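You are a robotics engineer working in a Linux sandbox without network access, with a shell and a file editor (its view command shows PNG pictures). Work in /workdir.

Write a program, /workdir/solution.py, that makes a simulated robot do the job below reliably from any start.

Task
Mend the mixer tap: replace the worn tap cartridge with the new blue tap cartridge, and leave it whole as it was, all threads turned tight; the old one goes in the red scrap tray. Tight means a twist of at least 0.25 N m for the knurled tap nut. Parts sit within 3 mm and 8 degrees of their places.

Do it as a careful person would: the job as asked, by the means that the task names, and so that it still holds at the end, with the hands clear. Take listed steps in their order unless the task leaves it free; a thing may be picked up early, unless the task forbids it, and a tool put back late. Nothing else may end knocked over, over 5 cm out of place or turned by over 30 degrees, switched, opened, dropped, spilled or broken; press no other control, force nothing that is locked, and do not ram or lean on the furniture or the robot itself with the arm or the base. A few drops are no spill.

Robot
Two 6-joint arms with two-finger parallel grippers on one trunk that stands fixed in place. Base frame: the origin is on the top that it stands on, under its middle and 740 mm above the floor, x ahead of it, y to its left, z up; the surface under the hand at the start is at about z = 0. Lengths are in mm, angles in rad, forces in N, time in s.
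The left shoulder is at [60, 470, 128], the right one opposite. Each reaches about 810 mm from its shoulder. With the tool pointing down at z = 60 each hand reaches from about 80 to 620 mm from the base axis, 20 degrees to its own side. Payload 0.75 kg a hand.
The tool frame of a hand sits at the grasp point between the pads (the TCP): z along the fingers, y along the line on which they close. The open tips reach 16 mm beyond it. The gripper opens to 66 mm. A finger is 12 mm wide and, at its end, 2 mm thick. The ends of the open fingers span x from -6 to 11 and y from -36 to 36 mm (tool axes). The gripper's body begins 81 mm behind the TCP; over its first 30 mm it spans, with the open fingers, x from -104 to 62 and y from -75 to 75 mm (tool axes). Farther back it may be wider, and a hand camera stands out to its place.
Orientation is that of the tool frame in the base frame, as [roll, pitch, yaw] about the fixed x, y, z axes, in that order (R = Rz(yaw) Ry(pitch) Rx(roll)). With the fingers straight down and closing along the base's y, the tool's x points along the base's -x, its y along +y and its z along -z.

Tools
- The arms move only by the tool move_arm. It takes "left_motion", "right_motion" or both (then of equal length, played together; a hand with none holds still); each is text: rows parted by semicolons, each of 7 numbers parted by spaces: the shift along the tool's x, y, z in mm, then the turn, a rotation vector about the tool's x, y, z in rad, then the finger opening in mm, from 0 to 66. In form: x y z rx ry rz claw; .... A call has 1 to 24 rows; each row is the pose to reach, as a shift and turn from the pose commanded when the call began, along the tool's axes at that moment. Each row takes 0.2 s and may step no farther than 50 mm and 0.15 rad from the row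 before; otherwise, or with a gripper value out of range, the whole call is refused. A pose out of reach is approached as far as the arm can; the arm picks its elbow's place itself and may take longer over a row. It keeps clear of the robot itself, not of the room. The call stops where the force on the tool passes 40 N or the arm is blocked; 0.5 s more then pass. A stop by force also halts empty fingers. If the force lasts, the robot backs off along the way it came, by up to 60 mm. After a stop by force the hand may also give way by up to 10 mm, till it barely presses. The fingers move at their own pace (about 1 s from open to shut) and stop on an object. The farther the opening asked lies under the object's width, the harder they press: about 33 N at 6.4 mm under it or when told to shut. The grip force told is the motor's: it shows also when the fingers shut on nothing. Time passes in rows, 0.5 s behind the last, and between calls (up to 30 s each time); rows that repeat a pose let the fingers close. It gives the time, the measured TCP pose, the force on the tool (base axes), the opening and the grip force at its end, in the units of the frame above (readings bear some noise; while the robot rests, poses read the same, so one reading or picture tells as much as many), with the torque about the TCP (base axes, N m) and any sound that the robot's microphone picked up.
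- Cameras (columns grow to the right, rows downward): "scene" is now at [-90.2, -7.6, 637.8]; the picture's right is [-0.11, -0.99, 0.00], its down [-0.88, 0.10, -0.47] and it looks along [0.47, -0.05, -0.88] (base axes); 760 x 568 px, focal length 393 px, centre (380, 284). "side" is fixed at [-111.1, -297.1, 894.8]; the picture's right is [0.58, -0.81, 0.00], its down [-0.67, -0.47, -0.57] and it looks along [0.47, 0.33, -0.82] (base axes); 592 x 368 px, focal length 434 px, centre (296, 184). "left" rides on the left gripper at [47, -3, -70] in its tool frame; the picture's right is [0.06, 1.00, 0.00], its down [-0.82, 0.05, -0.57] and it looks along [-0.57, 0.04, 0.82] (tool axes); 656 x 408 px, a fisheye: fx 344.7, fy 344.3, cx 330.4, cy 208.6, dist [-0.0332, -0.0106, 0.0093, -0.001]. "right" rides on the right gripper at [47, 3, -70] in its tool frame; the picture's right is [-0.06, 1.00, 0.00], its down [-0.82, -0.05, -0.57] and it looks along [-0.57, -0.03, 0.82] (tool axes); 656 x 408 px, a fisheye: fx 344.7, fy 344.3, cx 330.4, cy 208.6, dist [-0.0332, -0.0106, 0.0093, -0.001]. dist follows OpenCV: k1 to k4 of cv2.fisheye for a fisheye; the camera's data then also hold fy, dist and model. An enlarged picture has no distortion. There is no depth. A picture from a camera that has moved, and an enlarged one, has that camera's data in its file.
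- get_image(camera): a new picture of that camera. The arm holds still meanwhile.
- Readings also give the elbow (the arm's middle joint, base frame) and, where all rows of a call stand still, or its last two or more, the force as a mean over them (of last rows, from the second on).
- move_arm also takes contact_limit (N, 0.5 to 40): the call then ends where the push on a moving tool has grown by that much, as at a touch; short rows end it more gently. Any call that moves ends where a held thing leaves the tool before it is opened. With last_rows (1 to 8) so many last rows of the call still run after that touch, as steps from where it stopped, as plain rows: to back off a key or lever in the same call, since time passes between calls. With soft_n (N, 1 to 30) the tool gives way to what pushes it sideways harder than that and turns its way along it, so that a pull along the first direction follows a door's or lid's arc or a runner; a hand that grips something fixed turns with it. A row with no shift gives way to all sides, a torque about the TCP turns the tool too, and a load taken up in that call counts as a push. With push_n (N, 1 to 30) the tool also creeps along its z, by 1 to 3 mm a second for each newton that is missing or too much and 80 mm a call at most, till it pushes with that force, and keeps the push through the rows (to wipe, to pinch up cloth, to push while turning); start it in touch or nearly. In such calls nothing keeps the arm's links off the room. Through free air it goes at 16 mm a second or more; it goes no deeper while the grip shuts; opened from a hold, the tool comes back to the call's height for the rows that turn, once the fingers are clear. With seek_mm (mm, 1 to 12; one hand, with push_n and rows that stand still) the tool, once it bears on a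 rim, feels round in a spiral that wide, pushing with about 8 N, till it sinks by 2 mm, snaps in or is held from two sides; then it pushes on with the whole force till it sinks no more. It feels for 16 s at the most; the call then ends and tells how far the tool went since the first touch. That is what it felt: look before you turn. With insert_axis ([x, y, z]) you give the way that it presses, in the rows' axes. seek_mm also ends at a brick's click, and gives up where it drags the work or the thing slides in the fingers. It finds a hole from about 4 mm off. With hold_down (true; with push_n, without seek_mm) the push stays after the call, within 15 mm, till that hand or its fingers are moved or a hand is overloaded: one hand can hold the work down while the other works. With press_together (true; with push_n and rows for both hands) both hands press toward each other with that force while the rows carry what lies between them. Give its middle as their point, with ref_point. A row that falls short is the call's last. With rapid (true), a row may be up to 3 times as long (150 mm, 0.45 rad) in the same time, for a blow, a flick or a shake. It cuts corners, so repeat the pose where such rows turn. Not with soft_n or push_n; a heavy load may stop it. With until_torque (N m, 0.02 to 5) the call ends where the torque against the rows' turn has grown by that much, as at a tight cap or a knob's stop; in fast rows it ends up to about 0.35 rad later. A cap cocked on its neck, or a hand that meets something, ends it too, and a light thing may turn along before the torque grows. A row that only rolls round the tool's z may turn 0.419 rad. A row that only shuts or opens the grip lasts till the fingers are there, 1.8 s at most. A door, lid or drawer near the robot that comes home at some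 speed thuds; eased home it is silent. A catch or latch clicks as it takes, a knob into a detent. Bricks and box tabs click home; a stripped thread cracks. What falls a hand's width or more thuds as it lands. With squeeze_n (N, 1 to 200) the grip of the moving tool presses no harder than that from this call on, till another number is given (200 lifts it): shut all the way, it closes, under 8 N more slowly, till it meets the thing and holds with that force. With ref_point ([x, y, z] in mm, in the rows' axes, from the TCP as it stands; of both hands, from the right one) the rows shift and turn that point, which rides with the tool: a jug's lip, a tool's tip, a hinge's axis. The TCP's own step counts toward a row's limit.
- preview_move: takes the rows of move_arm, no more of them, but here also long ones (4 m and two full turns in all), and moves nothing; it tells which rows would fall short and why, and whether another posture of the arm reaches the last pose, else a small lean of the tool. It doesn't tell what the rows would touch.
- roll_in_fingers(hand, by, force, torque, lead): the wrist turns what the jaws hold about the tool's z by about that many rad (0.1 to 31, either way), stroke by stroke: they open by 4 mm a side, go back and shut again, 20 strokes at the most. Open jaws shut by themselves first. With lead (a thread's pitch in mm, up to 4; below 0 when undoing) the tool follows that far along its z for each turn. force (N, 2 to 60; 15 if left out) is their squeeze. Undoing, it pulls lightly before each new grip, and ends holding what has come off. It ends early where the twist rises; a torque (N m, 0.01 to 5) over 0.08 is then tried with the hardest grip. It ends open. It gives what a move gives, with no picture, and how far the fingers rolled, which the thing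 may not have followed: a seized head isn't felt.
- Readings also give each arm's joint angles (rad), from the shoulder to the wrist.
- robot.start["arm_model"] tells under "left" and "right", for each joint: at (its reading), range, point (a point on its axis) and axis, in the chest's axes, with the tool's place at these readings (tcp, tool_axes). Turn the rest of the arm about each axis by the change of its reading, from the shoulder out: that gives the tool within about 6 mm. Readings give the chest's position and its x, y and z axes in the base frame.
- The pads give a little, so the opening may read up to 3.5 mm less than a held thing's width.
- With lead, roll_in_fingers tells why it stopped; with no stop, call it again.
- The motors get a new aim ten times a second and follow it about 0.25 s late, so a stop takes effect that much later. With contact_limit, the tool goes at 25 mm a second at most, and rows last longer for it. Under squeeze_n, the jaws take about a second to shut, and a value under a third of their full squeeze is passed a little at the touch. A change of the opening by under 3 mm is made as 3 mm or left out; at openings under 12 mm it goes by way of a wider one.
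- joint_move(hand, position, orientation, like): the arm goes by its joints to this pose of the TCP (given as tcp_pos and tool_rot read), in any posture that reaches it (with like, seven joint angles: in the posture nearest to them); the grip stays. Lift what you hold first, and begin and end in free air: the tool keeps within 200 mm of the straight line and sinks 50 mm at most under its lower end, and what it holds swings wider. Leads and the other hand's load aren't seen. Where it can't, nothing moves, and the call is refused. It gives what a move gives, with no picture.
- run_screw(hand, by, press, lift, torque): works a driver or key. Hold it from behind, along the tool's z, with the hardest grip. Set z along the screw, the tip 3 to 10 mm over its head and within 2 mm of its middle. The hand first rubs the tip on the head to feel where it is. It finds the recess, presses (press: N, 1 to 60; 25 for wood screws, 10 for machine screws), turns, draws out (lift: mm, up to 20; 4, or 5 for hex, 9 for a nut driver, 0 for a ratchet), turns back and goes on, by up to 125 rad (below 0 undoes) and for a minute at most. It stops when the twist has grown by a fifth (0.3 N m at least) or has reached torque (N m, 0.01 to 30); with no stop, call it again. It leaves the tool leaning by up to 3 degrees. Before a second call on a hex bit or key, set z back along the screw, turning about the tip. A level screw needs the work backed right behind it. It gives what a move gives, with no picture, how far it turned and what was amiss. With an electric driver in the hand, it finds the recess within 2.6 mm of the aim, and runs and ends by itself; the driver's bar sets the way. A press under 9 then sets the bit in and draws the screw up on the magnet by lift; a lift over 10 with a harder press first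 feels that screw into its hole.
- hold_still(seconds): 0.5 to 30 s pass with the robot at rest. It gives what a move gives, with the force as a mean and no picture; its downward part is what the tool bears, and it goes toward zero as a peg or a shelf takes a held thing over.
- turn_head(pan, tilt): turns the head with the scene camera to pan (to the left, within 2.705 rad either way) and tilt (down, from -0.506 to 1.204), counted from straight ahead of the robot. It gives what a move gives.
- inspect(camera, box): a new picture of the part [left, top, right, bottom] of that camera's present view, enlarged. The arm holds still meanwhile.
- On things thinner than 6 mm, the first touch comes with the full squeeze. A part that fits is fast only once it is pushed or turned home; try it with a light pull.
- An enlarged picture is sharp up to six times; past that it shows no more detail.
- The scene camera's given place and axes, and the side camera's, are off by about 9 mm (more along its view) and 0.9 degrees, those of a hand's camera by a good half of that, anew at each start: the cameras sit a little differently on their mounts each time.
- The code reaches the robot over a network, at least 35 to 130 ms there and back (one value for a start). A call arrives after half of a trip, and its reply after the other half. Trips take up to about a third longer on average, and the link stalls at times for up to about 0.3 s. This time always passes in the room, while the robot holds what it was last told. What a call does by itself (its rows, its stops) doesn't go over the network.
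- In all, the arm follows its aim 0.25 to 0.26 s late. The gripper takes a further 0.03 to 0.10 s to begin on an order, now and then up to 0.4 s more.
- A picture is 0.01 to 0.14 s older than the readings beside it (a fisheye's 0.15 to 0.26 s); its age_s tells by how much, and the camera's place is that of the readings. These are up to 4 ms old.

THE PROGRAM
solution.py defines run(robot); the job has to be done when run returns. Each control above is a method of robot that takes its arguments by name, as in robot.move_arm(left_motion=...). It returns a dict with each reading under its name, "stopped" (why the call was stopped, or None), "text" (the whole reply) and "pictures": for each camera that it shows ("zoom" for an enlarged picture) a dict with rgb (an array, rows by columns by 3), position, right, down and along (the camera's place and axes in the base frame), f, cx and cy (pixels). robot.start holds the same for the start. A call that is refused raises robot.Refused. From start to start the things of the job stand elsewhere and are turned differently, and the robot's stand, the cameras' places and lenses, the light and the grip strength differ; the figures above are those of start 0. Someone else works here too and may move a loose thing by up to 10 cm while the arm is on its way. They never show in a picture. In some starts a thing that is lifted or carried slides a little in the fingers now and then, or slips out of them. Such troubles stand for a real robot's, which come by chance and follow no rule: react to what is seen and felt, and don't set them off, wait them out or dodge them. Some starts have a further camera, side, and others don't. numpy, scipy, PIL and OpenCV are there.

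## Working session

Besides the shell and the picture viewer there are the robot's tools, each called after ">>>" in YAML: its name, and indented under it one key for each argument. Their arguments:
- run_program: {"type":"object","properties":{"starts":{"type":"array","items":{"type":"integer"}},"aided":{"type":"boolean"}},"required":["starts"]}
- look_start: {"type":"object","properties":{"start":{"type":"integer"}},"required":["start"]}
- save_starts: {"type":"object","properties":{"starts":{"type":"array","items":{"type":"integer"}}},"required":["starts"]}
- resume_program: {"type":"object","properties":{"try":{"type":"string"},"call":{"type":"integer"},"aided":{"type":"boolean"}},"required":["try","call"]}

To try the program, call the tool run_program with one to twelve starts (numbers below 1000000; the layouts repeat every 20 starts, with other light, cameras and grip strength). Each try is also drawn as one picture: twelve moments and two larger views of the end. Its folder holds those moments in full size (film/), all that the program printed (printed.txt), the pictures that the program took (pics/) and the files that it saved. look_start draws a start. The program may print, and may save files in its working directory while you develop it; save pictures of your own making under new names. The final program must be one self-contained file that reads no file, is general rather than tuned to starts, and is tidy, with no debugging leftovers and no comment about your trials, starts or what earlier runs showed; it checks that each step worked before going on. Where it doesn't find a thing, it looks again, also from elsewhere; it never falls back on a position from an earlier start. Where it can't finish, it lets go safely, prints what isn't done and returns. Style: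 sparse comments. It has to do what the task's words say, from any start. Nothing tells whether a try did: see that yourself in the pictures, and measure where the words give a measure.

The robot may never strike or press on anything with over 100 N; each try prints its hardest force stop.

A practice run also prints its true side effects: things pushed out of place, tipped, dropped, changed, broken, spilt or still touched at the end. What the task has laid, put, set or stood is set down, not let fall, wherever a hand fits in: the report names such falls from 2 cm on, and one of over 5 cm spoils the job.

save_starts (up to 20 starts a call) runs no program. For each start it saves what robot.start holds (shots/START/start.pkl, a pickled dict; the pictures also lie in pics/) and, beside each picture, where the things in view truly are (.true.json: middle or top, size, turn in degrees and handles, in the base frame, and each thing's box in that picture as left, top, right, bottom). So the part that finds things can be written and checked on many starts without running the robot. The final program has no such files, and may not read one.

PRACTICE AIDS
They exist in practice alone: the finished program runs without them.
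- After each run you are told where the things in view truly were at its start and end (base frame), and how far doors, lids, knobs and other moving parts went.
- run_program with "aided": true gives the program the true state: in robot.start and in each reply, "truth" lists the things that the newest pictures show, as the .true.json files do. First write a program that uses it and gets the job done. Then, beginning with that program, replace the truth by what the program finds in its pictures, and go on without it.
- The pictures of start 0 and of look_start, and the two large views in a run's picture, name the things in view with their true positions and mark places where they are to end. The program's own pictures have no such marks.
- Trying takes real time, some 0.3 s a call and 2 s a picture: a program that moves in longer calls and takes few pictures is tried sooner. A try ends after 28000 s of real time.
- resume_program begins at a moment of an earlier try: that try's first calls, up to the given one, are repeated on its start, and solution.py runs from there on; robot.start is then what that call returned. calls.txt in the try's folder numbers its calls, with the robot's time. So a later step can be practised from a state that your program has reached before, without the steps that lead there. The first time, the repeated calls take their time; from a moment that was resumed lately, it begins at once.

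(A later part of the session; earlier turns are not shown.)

```bash
cd /workdir && cat src/g_job.py
```

```text
# ---------------------------------------------------------------- the job

WIDE = [110, 0, 550, 240]
IN_HAND, SIDEWAYS = (20, 0.5, 20, 0.008, 0.2, 0.02), (21, 21, 0, 0, 0, 0)
HEAD_POSES = ((-0.25, 1.1), (0.35, 1.1), (-0.8, 1.1))
TRAY, TRAY_FLOOR, LEAFLET = np.array([65.0, 75.0, 25.0]), 4.0, 265.0
POST = np.array([[[-60, -35, 0], [30, 35, 600]], [[-48, -48, 0], [48, 48, 20]]])
FOOT = np.array([[[-150, -100, 0], [100, 100, 18]], [[-65, -65, 0], [65, 65, 170]]])
Way = collections.namedtuple("Way", "arm spot grasp opening side")


class Job:
    def __init__(self, robot):
        self.robot, self.mishaps = robot, (Trouble, robot.Refused, ValueError)
        self.arms = self.right, self.left = Arm(robot, "right"), Arm(robot, "left")
        self.parts = self.worn, self.nut, _, _, self.lever, self.new = parts()
        self.stack = list(self.parts[:-1])
        self.tap = self.tray = self.bare = self.leaflet = self.hold = self.perch = None
        self.head = np.eye(4)
        self.before, self.misses = [], []

    @property
    def top(self):
        return max([128] + [part.seat + part.shape.height for part in self.stack])

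    def level(self, p):
        within = lambda X, size: (abs(apply(inv(X), p)[:2]) < size[:2]).all()
        return BOARD[2] * within(self.tap, BOARD) + TRAY_FLOOR * within(self.tray, TRAY)

    # ------------------------------------------------------------ looking with the head

    def scene(self, point=None, half=0):
        if point is None:
            view = self.overview = View(self.robot.get_image(camera="scene")["pictures"]["scene"])
            self.lens = view.T
            view.T = view.T @ self.head
            return view
        whole = self.overview
        r = half * whole.f / norm(point - whole.T[:3, 3]) * np.array([1.34, 1])
        c = np.clip(whole.project(point), r, np.array([whole.w, whole.h]) - r)
        view = View(self.robot.inspect(camera="scene", box=[int(a) for a in (*(c - r), *(c + r))])["pictures"]["zoom"])
        view.T = whole.T @ inv(self.lens) @ view.T
        view.fresh = sample(whole.fresh, view.within(whole))
        return view

    def head_views(self):
        for pan, tilt in HEAD_POSES:
            self.robot.turn_head(pan=pan, tilt=tilt)
            self.robot.hold_still(seconds=0.5)
            yield self.scene()

    def look_round(self, look, name):
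        for view in self.head_views():
            if (found := look(view)) is not None:
                return found
        raise Trouble(f"the {name} was not found")

    def find_tap(self, whole):
        board = guess_board(whole)
        if board is None:
            return None
        view, found = self.scene(board[:3, 3] + 60 * UP, 150), []
        for quarter in range(4):
            fit = fit_board(view, inv(board @ spin(quarter * np.pi / 2)) @ view.T, 2, False)
            if fit:
                seen = view.T @ inv(fit[0])
                found.append((seen, fit_shape(view, WHOLE_TAP, seen, seen, np.array([1, 1, 1, 0.01, 0.01, 0.02]))[1]))
        say("tap candidates", [(round(f[1], 2), show(f[0])) for f in found])
        if not found:
            return None
        seen = best(found)[0]
        tap = upright(seen[:3, 3] * [1, 1, 0], heading(seen))
        self.head = inv(self.lens) @ tap @ inv(seen) @ self.lens
        return tap

    def align(self):
        """A hand finds the tap's place better than the head does, so the head's view is shifted to agree."""
        arm = self.right
        for x, y in ((-15, 0), (-55, 0), (-15, -45), (-15, 45)):
            arm.glide(*arm.line(self.tap @ downward([x, y, 285])), rest=1)
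            view = arm.picture(WIDE)
            if fit := fit_board(view, inv(self.tap) @ view.T, 13, True):
                error = pose(p=gap(self.tap @ fit[0], view.T)[:3] * [0.75, 0.75, 0])
                self.tap, self.head = error @ self.tap, inv(self.lens) @ error @ self.lens @ self.head
                say("   aligned", error[:3, 3], x, y, show(self.tap))
                arm.learn(self.tap @ fit[0], fit[1])
                return arm.glide(*arm.line(self.lookout(arm)), rest=1)
        raise Trouble("the hand camera does not show the tap's board")

    def find_tray(self, whole):
        for place in blobs(whole, whole.mask("red"), 10, 9000, 40000):
            return upright(place * [1, 1, 0], heading(self.tap))
        return None

    # ------------------------------------------------------------ finding a loose part

    def suspects(self, view, part, before=None):
        """Where something shows that is not accounted for, nearest first to where the part last was."""
        board, tray, *others = (view.covered(apply(X, block(*zip(low - 2, high + 2, (2, 2, 2)))))
                                for X, low, high in self.boxes(part))
        plain = view.mask("mat") + board * view.mask("wood") + tray * view.mask("red") > 0
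        fresh = (~plain if before is None else changes(view, before)) & ~np.any(others, 0)
        own = view.mask("brass" if part.colour in ("warm", "wood") else part.colour) > 0
        margin = 7 if view is self.overview else 25
        view.fresh = cv2.dilate(cleaned(fresh, 2), np.ones((margin, margin))).astype(np.float32)
        places = []
        for mask in (own & fresh & ~plain, fresh):
            for place in blobs(view, cleaned(mask, 3), 20, 120, 7500):
                on_robot = norm(place) < 90 or any(norm((place - arm.shoulder)[:2]) < 150 for arm in self.arms)
                likely = before is not None or place[0] > 0 and not on_robot and look_up(self.leaflet, place) > 0
                if likely and norm(place - self.tap[:3, 3]) < 600 and all(norm(place - p) > 20 for p in places):
                    places.append(place)
        return sorted(places, key=lambda p: norm(p - part.last))[:5]

    def examine(self, view, part, place, rests, tilt):
        """The part's fits near that place, each a quality, a spot and a side. rests: the heights and slants to try."""
        own = view.mask(part.colour) * view.fresh * view.covered(place + block((-45, 45, 2), (-45, 45, 2), (0, 0, 1)))
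        found = []
        for side, shape in enumerate(part.sides):
            centre, guesses = (shape.points.min(0) + shape.points.max(0)) / 2, []
            spins, length = part.spins(side), norm(shape.points - centre, axis=1).max()
            for height, slant in rests:
                seen = pose(turn(slant), view.on_plane(view.project(place), height + centre[2]))
                for yaw in [heading(self.tap)] if spins else np.arange(0, 2 * np.pi, 7 / length):
                    guesses.append(scan(view, shape, seen @ spin(yaw) @ shift(*-centre), SIDEWAYS, 3.5))
            for guess, _ in sorted(guesses, key=lambda g: -g[1])[:4]:
                X, quality = fit_part(view, shape, part.colour, guess, (4, 4, 0, 0, 0, 0 if spins else 0.15),
                                      (20, 20, 1, tilt, tilt, 0.001 if spins else 1))
                inside = view.covered(apply(X, 1.1 * shape.points - 0.1 * centre))
                quality *= 0.6 + 0.4 * own[inside].sum() / (own.sum() + 1)
                doubt = 0.1 * sum(norm(apply(X, centre) - T[:3, 3]) < 30 for T in self.misses)
                if guess[2, 2] > 0.999:
                    X = upright([*X[:2, 3], self.level(apply(X, centre))], heading(X))
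                    doubt += 0.2 * (abs(X[2, 3] - guess[2, 3]) > 5)
                found.append((quality - min(doubt, 0.2) - 0.4 * (tilt - 0.02), X, side))
        say("search", part.name, place, tilt, " ".join(f"{max(f[0] for f in found if f[2] == k):.2f}" for k in range(len(part.sides))), show(max(found, key=lambda f: f[0])[1]), self.robot.true(part))
        return found

    def poses(self, view, part, place, tilt):
        """Fits of the part near that place: lying level, or else leaning on the board's edge."""
        levels = {self.level(place + d) for d in block((-15, 15, 2), (-15, 15, 2), (0, 0, 1))}
        found = self.examine(view, part, place, [(level, 0 * UP) for level in levels], tilt)
        p = apply(inv(self.tap), place)[:2]
        k = np.argmax(abs(p) - BOARD[:2])
        if abs(abs(p[k]) - BOARD[k]) < 35 and max(fit[0] for fit in found) < 0.58:
            edge = np.cross(UP, np.sign(p[k]) * self.tap[:3, k])
            found += self.examine(view, part, place, [(BOARD[2] / 2, angle * edge) for angle in (0.22, 0.45)], 0.15)
        return found

    def sightings(self, part):
        for view, before in zip(self.head_views(), self.before):
            for reference in (before, None) if part is self.new else (before,):
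                for place in self.suspects(view, part, reference):
                    yield self.poses(self.scene(place, 80), part, place, 0.02)
        posts = (-60, -110), (-60, 90), (-190, -130), (-90, 200), (70, -240)
        for x, y in sorted(posts, key=lambda post: norm(apply(self.tap, [*post, 0]) - part.last)):
            arm, above = self.left if y > 150 else self.right, self.tap @ downward([x, y, 260])
            if arm.posture(above) is not None:
                self.travel(arm, above)
                view = arm.picture(WIDE)
                self.park(arm)
                for place in self.suspects(view, part):
                    yield self.poses(view, part, place, 0.04)

    def search(self, part):
        self.park(self.right)
        self.park(self.left)
        found = [(0.3, None, 0)]
        for count, fits in enumerate(self.sightings(part)):
            found = sorted(found + fits, key=lambda fit: -fit[0])
            if found[0][0] > max(0.45, 0.62 - 0.03 * count):
                break
        self.bare = from_above(next(self.head_views()), "mat") > 0.5
        if found[0][1] is None:
            raise Trouble(f"the {part.name} was not found")
        part.lay(*found[0][1:])

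    # ------------------------------------------------------------ looking with a hand

    def sight(self):
        """A hand picture over the tap; the board in it corrects the arm's pose."""
        arm = self.right
        view = arm.picture(WIDE)
        fit = fit_board(view, inv(self.tap) @ view.T, 3, self.lever not in self.stack + [arm.load])
        say("   sight", "jump " + str(gap(view.T, self.tap @ fit[0])[:3]) if fit else "NO BOARD")
        if fit:
            arm.learn(self.tap @ fit[0], fit[1])
            view.T = arm.T @ arm.mount
        return view

    def in_hand(self, arm, view):
        """Measures how the part sits in the fingers, for it may slide."""
        part, fits = arm.load, [(arm.T @ self.hold, 0.38)]
        for sunk, x, z, swing, doubt in ((0, 3, 3, 0.08, 0), (9, 7, 14, 0.16, 0.04), (5, 10, 18, 0.6, 0.06)):
            guess = shift(z=-sunk) @ arm.T @ self.hold
            X, quality = fit_part(view, part.shape, part.colour, guess, (x, 0, z, 0, swing, 0), IN_HAND)
            fits.append((X, quality - doubt))
            if best(fits)[1] > 0.52:
                break
        self.hold = inv(arm.T) @ best(fits)[0]
        say("   in hand", part.name, show(part.grasp @ self.hold), round(best(fits)[1], 2), "at", show(inv(self.tap) @ best(fits)[0]), self.robot.true(part, self.tap), [round(float(f[1]), 2) for f in fits[1:]])

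    def on_table(self, arm, view, part, guess, reach):
        spins = part.spins(part.side)
        tilt = 0.1 if guess[2, 2] < 0.99 else 0.012 if arm.sightings and arm.T[2, 2] < -0.93 else 0.05
        *span, yaw = reach, reach, reach / 3, 0, 0, min(0.2, reach / 60)
        if not arm.sightings:
            *span, yaw = 40, 40, 7, 0.05, 0.05, 0.01
        X, quality = fit_part(view, part.sides[part.side], part.colour, guess, (*span, 0 if spins else yaw),
                              (20, 20, 20, tilt, tilt, 0.001 if spins else 1))
        say("   on table", part.name, show(X), round(quality, 2), self.robot.true(part))
        if quality < (0.33 if part.side else 0.4):
            return None
        if not arm.sightings:
            arm.learn(guess @ inv(X) @ view.T, np.diag([0.1] * 3 + [4000] * 3))
            X, view.T = arm.T @ arm.mount @ inv(view.T) @ X, arm.T @ arm.mount
        return X

    def on_tap(self, part, leans=()):
        """Looks down on the tap for the part: its pose on or above its seat, perhaps with one of the leans, or None."""
        self.travel(self.right, self.tap @ downward([0, 0, np.clip(self.right.T[2, 3], self.top + 35, self.top + 75)]))
        view, yaw, shape = self.sight(), 0.0 if part.round else 1.0, part.shape

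        def fit(guess, reach, tilt):
            span = (reach, reach, 4, 0, 0, yaw * reach / 20)
            return fit_part(view, shape, part.colour, guess, span, (20, 20, 20, tilt, tilt, yaw + 0.001))

        X, quality = fit(self.tap @ shift(z=part.seat), 3, 0.01)
        if quality < 0.6:
            raised = [self.tap @ shift(z=part.seat + height) for height in np.arange(4, part.entry + 24, 8)]
            tilts = [pose(p=shape.middle) @ spin(a) @ pitch(lean) @ spin(-a) @ pose(p=-shape.middle)
                     for lean in leans for a in np.arange(8) * np.pi / 4]
            cocked = [scan(view, shape, T @ E, SIDEWAYS, 3.5) for T in raised for E in tilts]
            raised += [T for T, _ in sorted(cocked, key=lambda guess: -guess[1])[:6]]
            X, quality = best([(X, quality + 0.1)] + [fit(T, 7, 0.1) for T in raised])
        say("   SEATED", part.name, show(inv(self.tap @ shift(z=part.seat)) @ X), round(quality, 2), self.robot.true(part, self.tap))
        quality -= 0.1 * sum(norm(gap(X, T)[:3]) < 8 for T in self.misses)
        return X if quality > 0.53 and X[2, 3] > part.seat - 8 else None

    # ------------------------------------------------------------ room

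    def boxes(self, part):
        """What stands about, other than the part: each a pose with the low and the high corner."""
        column = np.array([28, 28, self.top])
        fixed = [(self.tap, BOARD * [-1, -1, 0], BOARD), (self.tray, TRAY * [-1, -1, 0], TRAY),
                 (self.tap, column * [-1, -1, 0], column), (self.tap, SPOUT * [1, -1, 0.7], SPOUT * [0, 1, 1])]
        loose = [(p.spot, p.sides[p.side].points) for p in self.parts if p.spot is not None and p is not part]
        loose += [(self.tap @ shift(z=self.lever.seat), LEVER.points)] * (self.lever in self.stack)
        return fixed + [(X, points.min(0), points.max(0)) for X, points in loose]

    def obstacles(self, part, slim=False):
        things = [piece for box in self.boxes(part) for piece in (rounded(*box) if slim else [box])]
        feet = [(pose(p=arm.shoulder * [1, 1, 0]), *box) for arm in self.arms for box in FOOT]
        return things + feet + [(np.eye(4), *box) for box in POST]

    def room(self, T, opening, part, slim=False):
        """How far the hand at T keeps from everything but the part and what is under the fingers."""
        points = apply(T, hand_points(opening, slim))
        if points[:, 2].min() < -1 or not from_box(points + UP, self.tap, -BOARD, BOARD).all():
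            return 0.0
        points[:, 2] += 8 * (points[:, 2] < 30)
        gaps = [from_box(points, *box).min() for box in self.obstacles(part, slim)]
< truncated lines 263-405 >
...      self.misses.append(way.spot @ way.grasp)
        if not (self.line_up(part, way) and self.grip(arm, part, inv(shape.frame) @ way.grasp)):
            self.let_go(arm, way.opening, 40)
            return False
        self.misses = []
        p = apply(inv(self.tap), way.spot[:3, 3]) * [1, 1, 0]
        away = self.tap[:3, :3] @ (p - np.clip(p, SPOUT * [1, -1, 0], SPOUT * [0, 1, 0]))
        aside = away * max(0, 45 / (norm(away) + 1) - 1)
        arm.glide(*(pose(p=lift) @ arm.T for lift in (12 * UP, aside + 14 * UP, aside + 30 * UP)), step=10, rest=1)
        self.in_hand(arm, arm.picture(WIDE))
        return True

    def set_down(self, arm, spot, side=0):
        part = arm.load
        goal = lambda height: shift(z=height) @ spot @ self.stance(part, side) @ inv(self.hold)
        self.travel(arm, goal(22))
        self.in_hand(arm, arm.picture(WIDE))
        arm.descend(goal(6), 4)
        for _ in range(5):
            before = arm.T
            arm.press(4, 5)
            X = arm.T @ self.hold @ inv(self.stance(part, side))
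            if gap(arm.T, before)[2] < 1.5 and X[2, 3] < spot[2, 3] + 6:
                break
        say("   down", show(X), self.robot.true(part))
        part.lay(upright([*X[:2, 3], spot[2, 3]], heading(X)), side)
        self.let_go(arm, gape(arm.held), 38 - np.clip(apply(self.hold, part.shape.points)[:, 2].min(), -45, 0))

    def fetch(self, arm, part):
        """Ends with the part in this arm's fingers, held the way it goes on the tap."""
        other = self.left if arm is self.right else self.right
        for attempt in range(min(10, 15 - len(self.misses))):
            if part.spot is None:
                self.search(part)
            roomy, cramped = (self.ways(part, part.spot, part.side, (arm, other), tight) for tight in (False, True))
            for way in itertools.chain(roomy, cramped):
                self.park(other if way.arm is arm else arm)
                if all(way.arm.reaches(way.spot @ way.grasp @ shift(z=-height)) for height in (0, 85)):
                    break
            else:
                self.misses.append(part.spot)
                part.spot = None
                raise Trouble(f"the {part.name} is out of reach")
            say("   grasp", way.arm.side, show(way.grasp @ inv(part.sides[part.side].frame @ part.grasp)), part.side, way.side, way.opening)
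            spun = inv(way.spot) @ part.spot
            if self.pick_up(part, way):
                if attempt < 3 and not part.side and part is not self.nut:
                    self.hold = self.hold @ spun
                tipped, askew = part.side, gap(np.eye(4), part.grasp @ self.hold)
                if way.arm is arm and not tipped and norm(askew[:3]) < 18 and norm(askew[3:]) < 0.2:
                    return
                spot = self.free_spot(part, way.side, (way.arm, way.arm if way.side else arm))
                self.set_down(way.arm, spot, way.side)
                if tipped and part.shape is CARTRIDGE:
                    part.spot = None
        raise Trouble(f"the {part.name} could not be picked up")

    # ------------------------------------------------------------ on the tap

    def take_off(self, part):
        arm, seated = self.right, self.tap @ shift(z=part.seat)
        spot = seated if self.perch is None else self.perch
        grasps = [spot @ part.grasp @ pitch(lean) for lean in (0, 0.25, -0.25, 0.5, -0.5)]
        grasp = next((T for T in grasps if arm.posture(T @ shift(z=-60)) is not None), grasps[0])
        arm.claw = part.opening
        self.misses += [] if self.perch is None else [self.perch]
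        above = grasp @ shift(z=min(-30, grasp[2, 3] - self.top - 32))
        self.travel(arm, above)
        arm.settle(above, 2.5)
        self.sight()
        arm.descend(grasp @ shift(z=-8), 1.5)
        self.sight()
        arm.descend(grasp, 1.0)
        if part is self.nut:
            self.unscrew(4 if self.perch is None else 0)
        elif not self.grip(arm, part, inv(spot) @ grasp):
            raise Lost(f"the {part.name} was not gripped")
        self.forget(part)
        self.misses = []
        free = lambda: shift(z=self.top + 14 - part.seat) @ seated @ inv(self.hold)
        arm.glide(shift(z=np.clip(gap(arm.T, free())[2], 0, 30)) @ arm.T, step=6)
        if not arm.glide(free(), step=10, rest=1):
            raise Lost(f"the {part.name} does not come off")
        self.in_hand(arm, self.sight())
        arm.glide(free(), step=8)

    def unscrew(self, least):
        """Turns the nut back under a light pull; after the least number of strokes it tries to lift it off."""
        arm, home = self.right, self.right.q[5]
        for stroke in range(bool(least), 10):
            if stroke:
                arm.roll(2.7 - arm.q[5])
            if not self.grip(arm, self.nut, self.nut.grasp):
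                raise Lost("the nut was not gripped")
            low = arm.T[2, 3]
            arm.play([arm.row(shift(z=-4))])
            if stroke and arm.roll(-2.7 - arm.q[5])["stopped"]:
                raise Lost("the nut does not turn freely")
            if stroke >= least:
                arm.glide(shift(z=16) @ arm.T, step=5)
                say("   pulled", arm.T[2, 3] - low, arm.force)
                if arm.T[2, 3] > low + 6.5 and arm.force[2] > -15:
                    arm.glide(shift(z=14) @ arm.T, step=7)
                    return arm.roll(home - arm.q[5])
                arm.glide(shift(z=-16) @ arm.T, step=8)
            arm.play([arm.row(shift(z=2.7))])
            arm.load = None
            arm.fingers(self.nut.opening)
        raise Trouble("the nut does not come off")

    def put_on(self, part):
        arm = self.right
        goal = lambda height: self.tap @ shift(z=part.seat + height) @ inv(self.hold)
        offset = lambda: inv(self.tap @ shift(z=part.seat)) @ arm.T @ self.hold
        look = lambda: self.in_hand(arm, self.sight())
        clear = self.top + 14 - part.seat
        self.travel(arm, goal(clear + 10))
        look()
        arm.descend(goal(clear), 2)
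        for attempt in range(6):
            if offset()[2, 3] > max(part.entry + 25, clear - 8):
                arm.descend(goal(clear - 11), 1.2)
            arm.descend(goal(part.entry + 7), 1)
            look()
            arm.descend(goal(part.entry + 3), 0.6)
            say("   lined up", show(offset()))
            if attempt:
                arm.sink(4)
                say("   sunk", show(offset()), arm.force)
                if offset()[2, 3] > 6.5:
                    arm.press(part.push, 6, seek_mm=3)
            arm.sink(part.push)
            say("   pressed", show(offset()), arm.force)
            if part is self.lever and not arm.snapped and offset()[2, 3] < 5:
                arm.press(part.push + 7, 6)
            arm.relax()
            look()
            if arm.snapped or offset()[2, 3] < (6.5 if part is self.nut else 3):
                break
            say("! stuck", show(offset()))
            arm.glide(goal(part.entry + 14), step=8, rest=1)
            look()
        else:
            raise Trouble(f"the {part.name} does not go on")
        home = arm.q[5]
        fast = self.tighten() if part is self.nut else arm.snapped or part is not self.lever
        say("   fast" if fast else "! NOT FAST", part.name)
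        self.stack.append(part)
        self.let_go(arm, 66, 0)
        if part is self.nut:
            arm.roll(home - arm.q[5])
        arm.glide(shift(z=self.top + 35 - goal(0)[2, 3]) @ goal(0), step=12, rest=1)
        X = self.on_tap(part)
        if not fast or X is not None and (X[2, 3] > part.seat + 3.5 or X[2, 2] < 0.992):
            raise Lost(f"the {part.name} is not home")

    def tighten(self):
        """Runs the nut down stroke by stroke, then draws it up in small steps. False if it binds early or never."""
        arm, turned, drag = self.right, 0.0, [0.05]
        for _ in range(24):
            if arm.q[5] > 2.4:
                arm.load = None
                arm.fingers(self.nut.opening)
                arm.roll(-2.7 - arm.q[5])
                slid = (self.nut.grasp @ self.hold)[2, 3]
                if slid < -4:
                    arm.glide(shift(z=slid) @ arm.T, step=6)
                if not self.grip(arm, self.nut, shift(z=slid * (slid < -4)) @ inv(self.hold)):
                    raise Lost("the nut was not gripped")
            start = arm.q[5]
            reply = arm.roll(min(2.7, 2.55 - start), 0.25 if turned < 12 else 0.13, until_torque=0.2)
            turned += arm.q[5] - start
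            say("   turned", round(turned, 2), show(inv(self.tap) @ arm.T @ pose(DOWN)), arm.torque, reply["stopped"])
            if not reply["stopped"] and arm.torque[2] < 0.3:
                drag.append(arm.torque[2])
                continue
            twists = [0.0]
            while len(twists) < 16 and arm.q[5] < 2.97 and twists[-1] < 0.45:
                arm.roll(0.03)
                twists.append(arm.torque[2] - np.median(drag))
            say("   twists", np.array(twists), np.median(drag))
            if np.sort(twists)[-2] > 0.33 or twists[-1] >= 0.45:
                return turned > 12
        return False

    # ------------------------------------------------------------ the steps

    def forget(self, part):
        self.stack = [other for other in self.stack if other is not part]
        part.spot = self.perch = None

    def take(self, arm, part):
        if part in self.stack or self.perch is not None:
            self.park(self.left)
            self.take_off(part)
            if arm is self.right:
                return
            self.set_down(self.right, self.free_spot(part, 0, self.arms))
        self.fetch(arm, part)

    def tray_spot(self, arm):
        """A spot in the middle of the tray as the hand sees it, for the tray may have been moved."""
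        for _ in range(4):
            self.travel(arm, self.tray @ shift(z=45) @ inv(self.hold))
            view = arm.picture([0, 0, 656, 300])
            depth = from_mat(view) * (from_above(view, "red", 20) > 0.5)
            away = norm(TABLE - self.tray[:3, 3], axis=-1)
            spot = np.unravel_index((np.minimum(depth, 55) - 0.2 * away).argmax(), away.shape)
            say("   tray", self.tray[:3, 3], TABLE[spot], depth[spot])
            if depth[spot] > 45 and away[spot] < 35:
                return upright(TABLE[spot] + TRAY_FLOOR * UP, heading(self.tap))
            self.park(arm)
            self.tray = self.look_round(self.find_tray, "scrap tray")
        raise Trouble("the scrap tray was not found")

    def strip(self, part):
        self.take(self.right, part)
        self.set_down(self.right, self.free_spot(part, 0, (self.right,)))

    def scrap(self, part):
        arm = self.left
        if part.spot is None and part not in self.stack and self.perch is None:
            self.search(part)
            self.tray = self.look_round(self.find_tray, "scrap tray")
            if self.level(apply(part.spot @ part.sides[part.side].frame, part.waists[0])) == TRAY_FLOOR:
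                return
        self.take(arm, part)
        self.set_down(arm, self.tray_spot(arm))
        view = arm.picture(WIDE)
        if self.on_table(arm, view, part, part.spot, 7) is None or look_up(from_mat(view), part.spot[:3, 3]) < 25:
            raise Lost(f"the {part.name} does not stand in the tray")
        self.park(arm)

    def mount(self, part):
        self.take(self.right, part)
        self.put_on(part)

    def free_hand(self, part, lost):
        """Puts down what is held, or opens the fingers and lifts them. True if the part may have stayed on the tap."""
        arm = self.left if self.left.load or self.left.T[2, 3] < 200 else self.right
        if arm.load and not lost:
            side = np.argmin([(shape.frame @ inv(self.hold))[2, 2] for shape in part.sides])
            self.set_down(arm, self.free_spot(part, side, (arm,)), side)
            self.forget(part)
            return False
        near = norm(gap(arm.T, self.tap)[:2]) < 90 and arm.T[2, 3] > 120
        if lost:
            part.last = arm.T[:3, 3] * [1, 1, 0]
            self.forget(part)
        self.let_go(arm, 66 if near else gape(arm.held or 66), 0)
        arm.glide(shift(z=max(10, (self.top + 70 if near else 120) - arm.T[2, 3])) @ arm.T, step=12)
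        return near or not lost

    def recover(self, part, trouble):
        lost = isinstance(trouble, Lost)
        say("! RECOVER", part.name, trouble, show(inv(self.tap) @ self.right.T))
        if self.free_hand(part, lost) and part.spot is None and part not in self.stack:
            self.park(self.left)
            self.perch = self.on_tap(part, () if lost else (0.25, 0.5))

    def persist(self, step, part):
        say({"strip": "TAKE OFF", "scrap": "SCRAP", "mount": "PUT ON"}[step.__name__], part.name)
        trouble = None
        for _ in range(7):
            try:
                if trouble:
                    self.recover(part, trouble)
                return step(part)
            except self.mishaps as error:
                trouble = error
                say(traceback.format_exc()) if not isinstance(error, Trouble) else 0
        with contextlib.suppress(*self.mishaps):
            self.free_hand(part, isinstance(trouble, Lost))
        raise trouble

    def prepare(self):
        for arm in (self.left, self.right):
            for opening, yaw in itertools.product((66, 54), (0, 0.6, -0.6, 1.2)):
                arm.claw = opening
                arm.glide(*arm.line(self.lookout(arm) @ spin(yaw)), rest=1)
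                if arm.calibrate():
                    break
            else:
                raise Trouble(f"the {arm.side} camera does not show the fingers")
        self.tap = self.look_round(self.find_tap, "tap")
        self.align()
        self.tray = self.look_round(self.find_tray, "scrap tray")
        self.before = list(self.head_views())
        self.leaflet = np.min([from_leaflet(view) for view in self.before], 0)
        for part in self.parts:
            part.last = self.tap[:3, 3]
        self.search(self.new)

    def mend(self):
        steps = [(f"take off the {part.name}", self.strip, part) for part in self.stack[:0:-1]]
        steps += [("put the worn cartridge in the tray", self.scrap, self.worn)]
        steps += [(f"fit the {part.name}", self.mount, part) for part in (self.new, *self.stack[1:])]
        try:
            self.prepare()
            while steps:
                self.persist(*steps[0][1:])
                del steps[0]
            print("The tap is mended and the worn cartridge is in the tray.")
        except self.mishaps as trouble:
            print(f"Stopped: {trouble}. Not done:", "; ".join(step[0] for step in steps))
        for arm in self.arms:
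            with contextlib.suppress(*self.mishaps):
                if self.before:
                    self.park(arm)


def run(robot):
    Job(robot).mend()
```

```bash
cd /workdir && sed -n 255,410p src/g_job.py
```

```text
    def room(self, T, opening, part, slim=False):
        """How far the hand at T keeps from everything but the part and what is under the fingers."""
        points = apply(T, hand_points(opening, slim))
        if points[:, 2].min() < -1 or not from_box(points + UP, self.tap, -BOARD, BOARD).all():
            return 0.0
        points[:, 2] += 8 * (points[:, 2] < 30)
        gaps = [from_box(points, *box).min() for box in self.obstacles(part, slim)]
        return min(look_up(self.leaflet, points).min(), *gaps)

    def stance(self, part, side):
        """The held part's pose on a spot from which it comes to rest on that side, without the hand leaning too far."""
        rest = part.sides[side].frame
        fingers = (rest @ inv(self.hold))[:3, 2]
        for lean in (0.78, 0.65, 0.5, 0.35):
            excess = max(0, np.arccos(-fingers[2].clip(-1, 1)) - lean)
            frame = part.shape.resting(pose(turn(excess * unit(np.cross(UP, fingers) + 1e-9))) @ rest).frame
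            if apply(frame @ inv(self.hold), hand_points(66))[:, 2].min() > -2:
                break
        return frame

    def spot_costs(self, part, arms):
        view = self.scene()
        things = sum(from_above(view, colour) for colour in ("blue", "red", "warm")) > 0.5
        free = (self.bare & ~things) | (from_above(view, "mat") > 0.5)
        room = distance(cv2.medianBlur(free.astype(np.uint8), 3))
        for X, low, high in self.obstacles(part):
            room = np.minimum(room, from_box(TABLE, X, low - 200 * UP, high + 200 * UP))
        away, tail = norm(TABLE - self.tap[:3, 3], axis=-1), room
        if part is self.lever:
            tail = np.min([sample(room, cell(TABLE - x * self.tap[:3, 0])) + x / 4 for x in (0, 35, 70)], 0)
        short = lambda value, least: np.maximum(0, least - value)
        cost = 0.6 * away + 1.2 * short(away, 170) + 2 * short(tail, 65) + 20 * short(tail, 42)
        cost += short(self.leaflet, 145) + 20 * short(self.leaflet, 110)
        cost += short(TABLE[..., 0], 100) + 20 * short(norm(TABLE, axis=-1), 140)
        for arm in arms:
            reach = norm((TABLE - arm.shoulder)[..., :2], axis=-1)
            cost += 2 * short(-reach, -420) + 20 * short(-reach, -540) + short(reach, 270) + 20 * short(reach, 220)
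        return room, cost

    def free_spot(self, part, side, arms):
        """Where the held part can rest on that side with room for the hand, now and when it is taken up again."""
        room, cost = self.spot_costs(part, arms)
        grasp = self.stance(part, side) @ inv(self.hold)
        for index in np.argsort(cost, axis=None)[:4000:8]:
            for yaw in (0, 1, -1, 2, -2, 3, -3, 4)[:8 if side or grasp[2, 2] > -0.8 else 1]:
                X = upright(TABLE.reshape(-1, 3)[index], heading(self.tap) + yaw * np.pi / 4)
                if look_up(room, apply(X, part.sides[side].points)).min() > 12 \
                        and self.room(shift(z=4) @ X @ grasp, 66 if side else part.opening, part) > 14 \
                        and all(arms[0].posture(shift(z=z) @ X @ grasp) is not None for z in (0, 70)) \
                        and any(way.side == part.after[side] for way in self.ways(part, X, side, arms[-1:])):
                    say("   spot", show(X), cost.flat[index])
                    return X
        raise Trouble(f"there is no room for the {part.name}")

    # ------------------------------------------------------------ moving

    def travel(self, arm, goal):
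        points = np.vstack([hand_points(arm.claw)] + ([apply(self.hold, arm.load.shape.points)] if arm.load else []))
        for margin in (0, 40):
            path = arm.line(goal)
            for T in path:
                P = apply(T, points)
                floor = LEAFLET + 24 - 8 * np.maximum(0, look_up(self.leaflet, P) - 15)
                floor = np.maximum(floor, 46 if arm.load else 105)
                for X, low, high in self.boxes(arm.load):
                    aside = from_box(P, X, low - 999 * UP, high + 999 * UP)
                    floor = np.maximum(floor, X[2, 3] + high[2] + 24 - 2 * np.maximum(0, aside - 30))
                wrist = apply(T, [0, 0, -200]) - arm.shoulder
                highest = np.sqrt(max(0, 585 ** 2 - wrist[:2] @ wrist[:2])) - wrist[2]
                T[2, 3] += min(max(0, (floor + margin - P[:, 2]).max()), highest)
            if arm.glide(*(arm.eased(path) if len(path) > 2 else []), goal, rest=1) or norm(gap(arm.T, goal)[:3]) < 12:
                return
            say("! travel", arm.reply["text"][-200:])
            done = np.argmin([norm(gap(arm.T, T) * [1, 1, 1, 80, 80, 80]) for T in path])
            arm.glide(*list(arm.eased(path[:max(1, done)]))[::-1], rest=1)
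        raise Trouble(f"the {arm.side} arm was stopped on its way")

    @staticmethod
    def lookout(arm):
        return downward([280, np.sign(arm.shoulder[1]) * 410, 300])

    def park(self, arm):
        if norm(gap(arm.T, self.lookout(arm))[:3]) > 100:
            self.travel(arm, self.lookout(arm))

    def grip(self, arm, part, grasp):
        """Asks the fingers no farther shut than their full force needs."""
        width = part.width(grasp)
        for _ in range(2):
            if not arm.fingers(width - 10 if width > 22 else 0, 1)["stopped"]:
                break
        self.hold, arm.held = inv(grasp), arm.width
        arm.load = part if max(2.5, width - 5) < arm.width < width + 6.5 else None
        return arm.load is not None

    @staticmethod
    def let_go(arm, opening, lift):
        before, arm.load = arm.T, None
        arm.fingers(opening, 1)
        arm.glide(before @ shift(z=-lift), step=12, rest=1)

    # ------------------------------------------------------------ on the table

    def ways(self, part, spot, side, arms, cramped=False):
        """The ways to pick the part up that leave room for the hand and suit the joints, the best first."""
        options, turns = [], np.arange(-5, 7) * np.pi / 6 if part.spins(side) else [0]
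        offsets = [(0, 0, 0)] + [(-4, 0, 0), (4, 0, 0)] * cramped
        for (cost, grasp, after), offset in itertools.product(part.grasps(side, cramped), offsets):
            grasp = grasp @ shift(*offset)
            width = part.width(inv(part.sides[side].frame) @ grasp)
            for angle, opening in itertools.product(turns, {gape(width), min(66, width + 10)}):
                X = spot @ spin(angle)
                room = self.room(X @ grasp, opening, part, cramped)
                if room > 1:
                    tried = sum(norm(gap(X @ grasp, other) * [1, 1, 1, 60, 60, 60]) < 25 for other in self.misses)
                    tight = 3 * max(0, 7 - room) + (width - opening) / 8
                    total = cost + norm(offset) + abs(angle) / 2 + 15 * tried + tight
                    options += [(total + 8 * i, Way(arm, X, grasp, opening, after)) for i, arm in enumerate(arms)]
        for _, way in sorted(options, key=lambda option: option[0]):
            if all(way.arm.posture(way.spot @ way.grasp @ shift(z=-height)) is not None for height in (0, 85)):
                yield way

    def line_up(self, part, way):
        """Brings the fingers round the part, looking three times on the way. False if it is not as expected."""
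        arm, X, grasp = way.arm, way.spot, way.grasp
        clear = np.clip(apply(inv(grasp), part.sides[part.side].points)[:, 2].min(), -45, 0) - 16
        for height, reach in ((clear - 40, 24), (clear - 6, 7), (0, 3)):
            goal = X @ grasp @ shift(z=height)
            keyed = reach > 10 and part is self.new and not part.side and grasp[2, 2] < -0.99
            if keyed:
                goal = goal @ shift(x=-20) @ pitch(0.35)
            if reach > 10:
                self.travel(arm, goal)
                arm.settle(goal, 4, 2)
            elif not arm.descend(goal, 2 if height else 1):
                return False
            view = arm.picture(WIDE)
            seen = self.on_table(arm, view, part, X, reach)
            if seen is None and (reach > 10 or not part.side and grasp[2, 2] < -0.95):
                return False
            X = X if seen is None else seen
            if keyed and (angle := lug_angle(view, X)):
                part.lay(upright([*X[:2, 3], way.spot[2, 3]], heading(X) + angle), 0)
                return False
        return arm.descend(X @ grasp, 1)

    def pick_up(self, part, way):
        arm, shape = way.arm, part.sides[part.side]
        part.spot, arm.claw = None, way.opening
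        self.misses.append(way.spot @ way.grasp)
        if not (self.line_up(part, way) and self.grip(arm, part, inv(shape.frame) @ way.grasp)):
            self.let_go(arm, way.opening, 40)
            return False
        self.misses = []
        p = apply(inv(self.tap), way.spot[:3, 3]) * [1, 1, 0]
```

```bash
cd /workdir && cat src/e_parts.py src/f_scene.py; cat dev/z1.py; ls runs | tail -12
```

```text
NUT = Shape([(21.5, 0), (24.9, 0), (24.9, 26.2), (23.85, 27.3), (9.9, 27.3), (9.9, 24), (21.5, 24)])
RING = Shape([(10.3, 0), (14.9, 0), (14.9, 8.9), (14.4, 9.4), (10.3, 9.4)])
DOME = Shape([(26, 0), (28, 0), (28, 58.1), (25, 61.2), (8, 61.2), (8, 59), (26, 59)])
CARTRIDGE = Shape([(0, 0), (15.5, 0), (15.5, 39), (14.5, 40), (9, 40), (9, 53.2), (8, 54.2), (0, 54.2)],
                  [(-3.9, 3.9, 54.2, 80.3), (3.9, 3.9, 54.2, 80.3), (-19.3, 3.2, 16, 34.7), (-15, 3.2, 16, 34.7)])
ROLLED_CARTRIDGE = Shape([*CARTRIDGE.profile[:-1], (4.8, 54.2), (4.8, 80.3), (0, 80.3)])
LEVER = Shape([], [(-15.5, 15.1, 0, 19.4), (15.5, 15.1, 0, 19.4), (-83.3, 11.4, 15, 19.4), (-15.5, 14.9, 14, 19.4),
                   (-14.8, 14, 19.4, 20.5), (14.4, 14, 19.4, 20.5),
                   (-82.2, 10.3, 19.4, 20.5), (-16.2, 13.8, 19.4, 20.5)],
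              [(2.5, 0, 4, 21.2), (2.5, 0, -4, 21.2)], 4.4 * np.array([(1, 1, 0), (1, -1, 0), (-1, -1, 0), (-1, 1, 0)]))
WHOLE_TAP = Shape([], [(-83.3, 11.4, 182, 187), (15.5, 15.1, 181, 187), (-124, 16, 75, 85.4), (-28, 16, 70, 85.4)])
FINGERTIPS = shift(-3.5, 0, -9)


def lug_angle(view, X):
    """By which quarter turn the pose of a cartridge that is seen from above misses its lug."""
    lug = np.array([[x, y, z] for x in (-18.5, -17.5) for y in (-2, 0, 2) for z in (18, 26, 34)])
    body = CARTRIDGE.lines[norm(CARTRIDGE.lines[:, :2], axis=1) < 15.6, :3]
    outline = cv2.convexHull(view.project(apply(X, body * [1.05, 1.05, 1])).astype(np.float32))
    scores = []
    for quarter in range(4):
        uv = view.project(apply(X @ spin(quarter * np.pi / 2), lug))
        clear = np.array([cv2.pointPolygonTest(outline, (u, v), False) < 0 for u, v in uv]) & view.shows(uv)
        scores.append((sample(view.mask("blue"), uv[None])[0, clear].sum() + 0.4) / (clear.sum() + 1))
    say("lug", np.array(scores))
    return np.argmax(scores) * np.pi / 2


class Part:
    """seat: its height on the tap; entry: how far above that it first meets a tight place; push: what seats it;
    grip: the point by which it is held when upright; waists: the same when tipped, the best first;
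    sides: the ways in which it can rest, each with the side to turn it onto next."""

    def __init__(self, name, shape, colour, seat, entry, push, grip, waists, sides):
        self.name, self.shape, self.colour = name, shape, colour
        self.seat, self.entry, self.push, self.waists = seat, entry, push, waists
        self.sides, self.after = [shape.resting(tipped) for tipped, _ in sides], [after for _, after in sides]
        self.grasp = downward(grip)
        self.opening = gape(self.width(self.grasp))
        self.round = not len(shape.bars)
        self.spot, self.side, self.last = None, 0, None

    def lay(self, X, side):
        self.spot, self.side, self.last = X, side, X[:3, 3]

    def spins(self, side):
        """Whether it looks the same however it is turned when it rests on that side."""
        return self.round and side != 1

    def width(self, grasp):
        pads = block((0, 7, 3), (-33, 33, 133), (-8, 15, 7))
        return 2 * abs(pads[self.shape.contains(apply(grasp, pads)), 1]).max(initial=0)

    def grasps(self, side, cramped):
        """The ways to hold it as it rests: cost, the tool's pose on its spot, and the side to put it down on."""
        frame = self.sides[side].frame
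        if not side:
            quarters = (0,) if self.round else (0, 2) if self.shape is LEVER else (0, 1, -1, 2)
            for lean, quarter in itertools.product((0, 0.3, -0.3, 0.55, -0.55, 0.75, -0.75), quarters):
                cost = 10 * abs(lean) + abs(quarter) + 3 * bool(lean or quarter)
                yaw = quarter * np.pi / 2
                yield cost, frame @ spin(yaw) @ self.grasp @ pitch(lean), 0
                if self.shape is LEVER:
                    yield cost + 12, frame @ downward(self.waists[1] + 9 * UP, yaw) @ pitch(lean), 0
                elif self.shape is CARTRIDGE and abs(lean) > 0.5:
                    for eighth in (0, np.pi / 4):
                        yield cost + 12, frame @ downward(32 * UP, yaw + eighth) @ pitch(lean) @ FINGERTIPS, 0
            return
        onward = frame[:3, :3] @ self.sides[self.after[side]].frame[2, :3]
        rolls = (0, 0.3, -0.3) if cramped and side == 1 and self.shape is not LEVER else (0,)
        for (rank, waist), roll in itertools.product(enumerate(self.waists), rolls):
            above = downward(apply(frame, waist), np.arctan2(onward[1], onward[0])) @ bank(roll)
            for lean, yaw in itertools.product((0, 0.3, -0.3, 0.55, -0.55, 0.72, 0.8, -0.8), (0, np.pi)):
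                grasp = above @ pitch(lean) @ spin(yaw) @ FINGERTIPS
                if lean > 0.7 and not rank:
                    yield 8 - 10 * lean + 80 * abs(roll), grasp, self.after[side]
                else:
                    yield 20 + 10 * abs(lean) + 3 * rank + 15 * abs(roll), grasp, side


def gape(width):
    return min(66, max(30, width + 16))


def parts():
    axial = lambda *heights: [z * UP for z in heights]
    two = [(np.eye(4), 0), (pitch(np.pi / 2), 0)]
    three = two + [(pitch(np.pi), 1)]
    five = [(pitch(-0.2), 0)] + three[1:] + [(bank(side * np.pi / 2) @ spin(side * 0.054), 1) for side in (-1, 1)]
    worn, new = (Part(name, CARTRIDGE, colour, 100, 28, 12, (2.5, 0, 73), axial(26, 8, 47, 68), two)
                 for name, colour in (("worn cartridge", "wood"), ("blue cartridge", "blue")))
    worn.sides[1] = new.sides[1] = ROLLED_CARTRIDGE.resting(pitch(np.pi / 2))
    nut = Part("nut", NUT, "warm", 117, 13, 6, (0.5, 0, 20), axial(14), three)
    ring = Part("ring", RING, "red", 144, 10.5, 4, (2, 0, 17), axial(5), two)
    dome = Part("dome", DOME, "grey", 100, 44, 5, (2, 0, 48), axial(33, 12, 52), three)
    lever = Part("lever", LEVER, "grey", 167, 13.5, 18, (2, 0, 17), [(0, 0, 10), (-40, 0, 17.5), (-76, 0, 17.5)], five)
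    return worn, nut, ring, dome, lever, new


# ---------------------------------------------------------------- the table from the head

CELL = 4.0
TABLE = np.stack(np.meshgrid(np.arange(-100, 700, CELL), np.arange(-700, 700, CELL), [0.0], indexing="ij"), -1)[:, :, 0]


def from_above(view, colour, z=0.0):
    uv = view.project(TABLE + z * UP)
    return sample(view.mask(colour), uv) * view.shows(uv)


def cell(points):
    return (points[..., 1::-1] - TABLE[0, 0, 1::-1]) / CELL


def look_up(chart, points):
    return sample(chart, cell(points).reshape(1, -1, 2)).reshape(points.shape[:-1])


def blobs(view, mask, z, least, most):
    _, _, stats, middles = cv2.connectedComponentsWithStats(mask.astype(np.uint8))
    places = view.on_plane(middles[1:], z)
    depth = apply(inv(view.T), places)[:, 2]
    area = stats[1:, cv2.CC_STAT_AREA] * depth ** 3 / view.f ** 2 / norm(places - view.T[:3, 3], axis=1)
    return list(places[(area > least) & (area < most) & (depth > 0)])


def cleaned(mask, size):
    return cv2.morphologyEx(mask.astype(np.uint8), cv2.MORPH_OPEN, np.ones((size, size)))


def guess_board(view):
    """The board's pose, up to quarter turns, where wood lies inside its outline and mat outside."""
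    wood, mat = (cv2.GaussianBlur(from_above(view, colour, BOARD[2]), (0, 0), 1) for colour in ("wood", "mat"))
    places = TABLE[cv2.dilate(wood, np.ones((15, 15))) > 0.8][:, None]
    P, _, N = board_outline(np.zeros(3), 10)
    best = (0.3, None)
    for yaw in np.radians(np.arange(-45, 45, 5)) if len(places) else ():
        inner, outer = (cell(places + (P + s * N) @ turn(yaw * UP).T) for s in (-7, 12))
        score = (sample(wood, inner) * sample(mat, outer)).mean(1)
        if score.max() > best[0]:
            best = (score.max(), upright(places[score.argmax(), 0], yaw))
    return best[1]


def changes(view, before):
    uv = view.within(before)
    mat, was_mat = view.mask("mat") > 0, sample(before.mask("mat"), uv) > 0.5
    d = cv2.GaussianBlur(view.log - sample(before.log, uv), (0, 0), 1)
    return (abs(d - np.median(d[mat & was_mat], 0)).max(-1) > 0.13) & before.shows(uv) & (was_mat | ~mat)


def distance(free):
    return CELL * cv2.distanceTransform(free.astype(np.uint8), cv2.DIST_L2, 5)


def from_mat(view):
    return distance(cv2.medianBlur(from_above(view, "mat", 20), 3) < 0.5)


def from_leaflet(view):
    bright = sample(view.light, view.project(TABLE)) > 0.7 * np.median(view.light[view.mask("mat") > 0])
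    paper = cv2.blur(from_above(view, "grey") * bright, (21, 21)) > 0.47
    return distance(cleaned(cleaned(~paper, 25) == 0, 21) == 0)


def from_box(points, X, low, high):
    local = apply(inv(X), points)
    return norm(local - np.clip(local, low, high), axis=-1)


def rounded(X, low, high):
    """A box with a square base stands for a round thing, which four narrower boxes fit more closely."""
    if norm(np.r_[-low[:2], high[1]] - high[0]) > 1:
        return [(X, low, high)]
    return [(X @ spin(a), low * [1, 0.42, 1], high * [1, 0.42, 1]) for a in np.arange(4) * np.pi / 4]


def hand_points(opening, slim=False):
    """Points on the fingers, the camera and the gripper's body, in the tool frame."""
    fingers = [[x, side * (opening / 2 + y), 16 - t] for t in np.linspace(0, 97, 20) for side in (-1, 1)
               for x in np.linspace(-1.6 - 0.167 * t, 8.7 + 0.249 * t, 3) for y in (0, 2 + 0.284 * t)]
    camera = block((35, 70, 3), (-22, 22, 4), (-62, -81, 2))
    rail = block((-38, 38, 5), (-75, 75, 8), (-81, -121, 3))
    bracket = block((-104, 62, 9), (-25, 25, 3), (-100, -160, 4))
    envelope = block((-104, 62, 9), (-75, 75, 8), (-81, -141, 3))
    return np.vstack([fingers, camera, *([rail, bracket] if slim else [envelope])])


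exec(open('/workdir/dev/lib.py').read())
say=lambda *a:None
import re
class Fake:
    Refused=RuntimeError
def setup(run):
    d=glob.glob(f'/workdir/runs/{run}*')[0]; R=[]
    with open(d+'/record.pkl','rb') as h:
        for i in range(32): R.append(pickle.load(h))
    f=Fake(); f.start=R[0]; job=Job(f); job.tap=R[31]['tap']; job.tray=job.tap@shift(-30,330,0)
    vs=[View(e['reply']['pictures']['scene']) for e in R[1:] if e['name']=='get_image'][2:5]
    job.leaflet=np.min([from_leaflet(v) for v in vs],0)
    L=open(d+'/log.txt').read()
    spots={}
    for name in ('lever','dome','ring','nut'):
        m=re.search(f'TAKE OFF {name}.*?   down \\[(\\S+) (\\S+)',L,re.S); spots[name]=upright([float(m[1]),float(m[2]),0])
    m=re.search(r'search blue cartridge.* 0\.[6-9]\d 0\.\d\d \[(\S+) (\S+)',L); spots['blue cartridge']=upright([float(m[1]),float(m[2]),0])
    return job,spots
def has(job,part):
    return any(next(job.ways(part,part.spot,part.side,job.arms,t),None) is not None for t in (False,True))
if __name__=='__main__':
  rng=np.random.default_rng(0); tot=collections.Counter()
  for run in ['057_start%d'%s for s in (146,148,150,151,153,154,156,158)]:
    job,spots=setup(run); P={p.name:p for p in job.parts}
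    for name,present in (('blue cartridge',('lever','dome','ring','nut')),('nut',('lever','dome','ring')),('ring',('lever','dome')),('dome',('lever',))):
        part=P[name]
        for p in job.parts: p.spot=None
        for n in present: P[n].lay(spots[n],0)
        job.stack=[]
        k=0
        while k<8:
            t=rng.random(); c=spots[name][:3,3]*t+job.tap[:3,3]*(1-t)+rng.normal(size=3)*[30,30,0]
            side=1 if name.endswith('cartridge') else int(rng.choice([0,1] if name=='ring' else [0,1,2]))
            X=upright(c*[1,1,0],rng.uniform(-3.14,3.14)); sh=part.sides[side]; X=X@pose(p=-(sh.points.min(0)+sh.points.max(0))/2*[1,1,0])
            lv={job.level(q) for q in apply(X,sh.points[::20])}
            if len(lv)>1: continue
            X[2,3]=lv.pop(); pts=apply(X,sh.points)
            if min(from_box(pts+UP,*b).min() for b in job.boxes(part)[1:])<0.5: continue
            k+=1; part.lay(X,side); tot[name,'n']+=1
            if not has(job,part):
                tot[name,'none']+=1; near=sorted(present,key=lambda n:from_box(pts,P[n].spot,P[n].sides[0].points.min(0),P[n].sides[0].points.max(0)).min())
                fixed=0
                for j,n in enumerate(near[:2]):
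                    P[n].spot=None
                    if has(job,part): fixed=j+1; break
                for n in present: P[n].lay(spots[n],0)
                tot[name,'fixed',fixed]+=1
                print(run[-3:],name,side,apply(inv(job.tap),c).round(),'fixed by',near[:fixed],flush=True)
  print(sorted(tot.items(),key=str))
057_start155
057_start156
057_start157
057_start158
058_start143
058_start159
058_start160
058_start161
058_start162
058_start163
058_start164
058_start165
```

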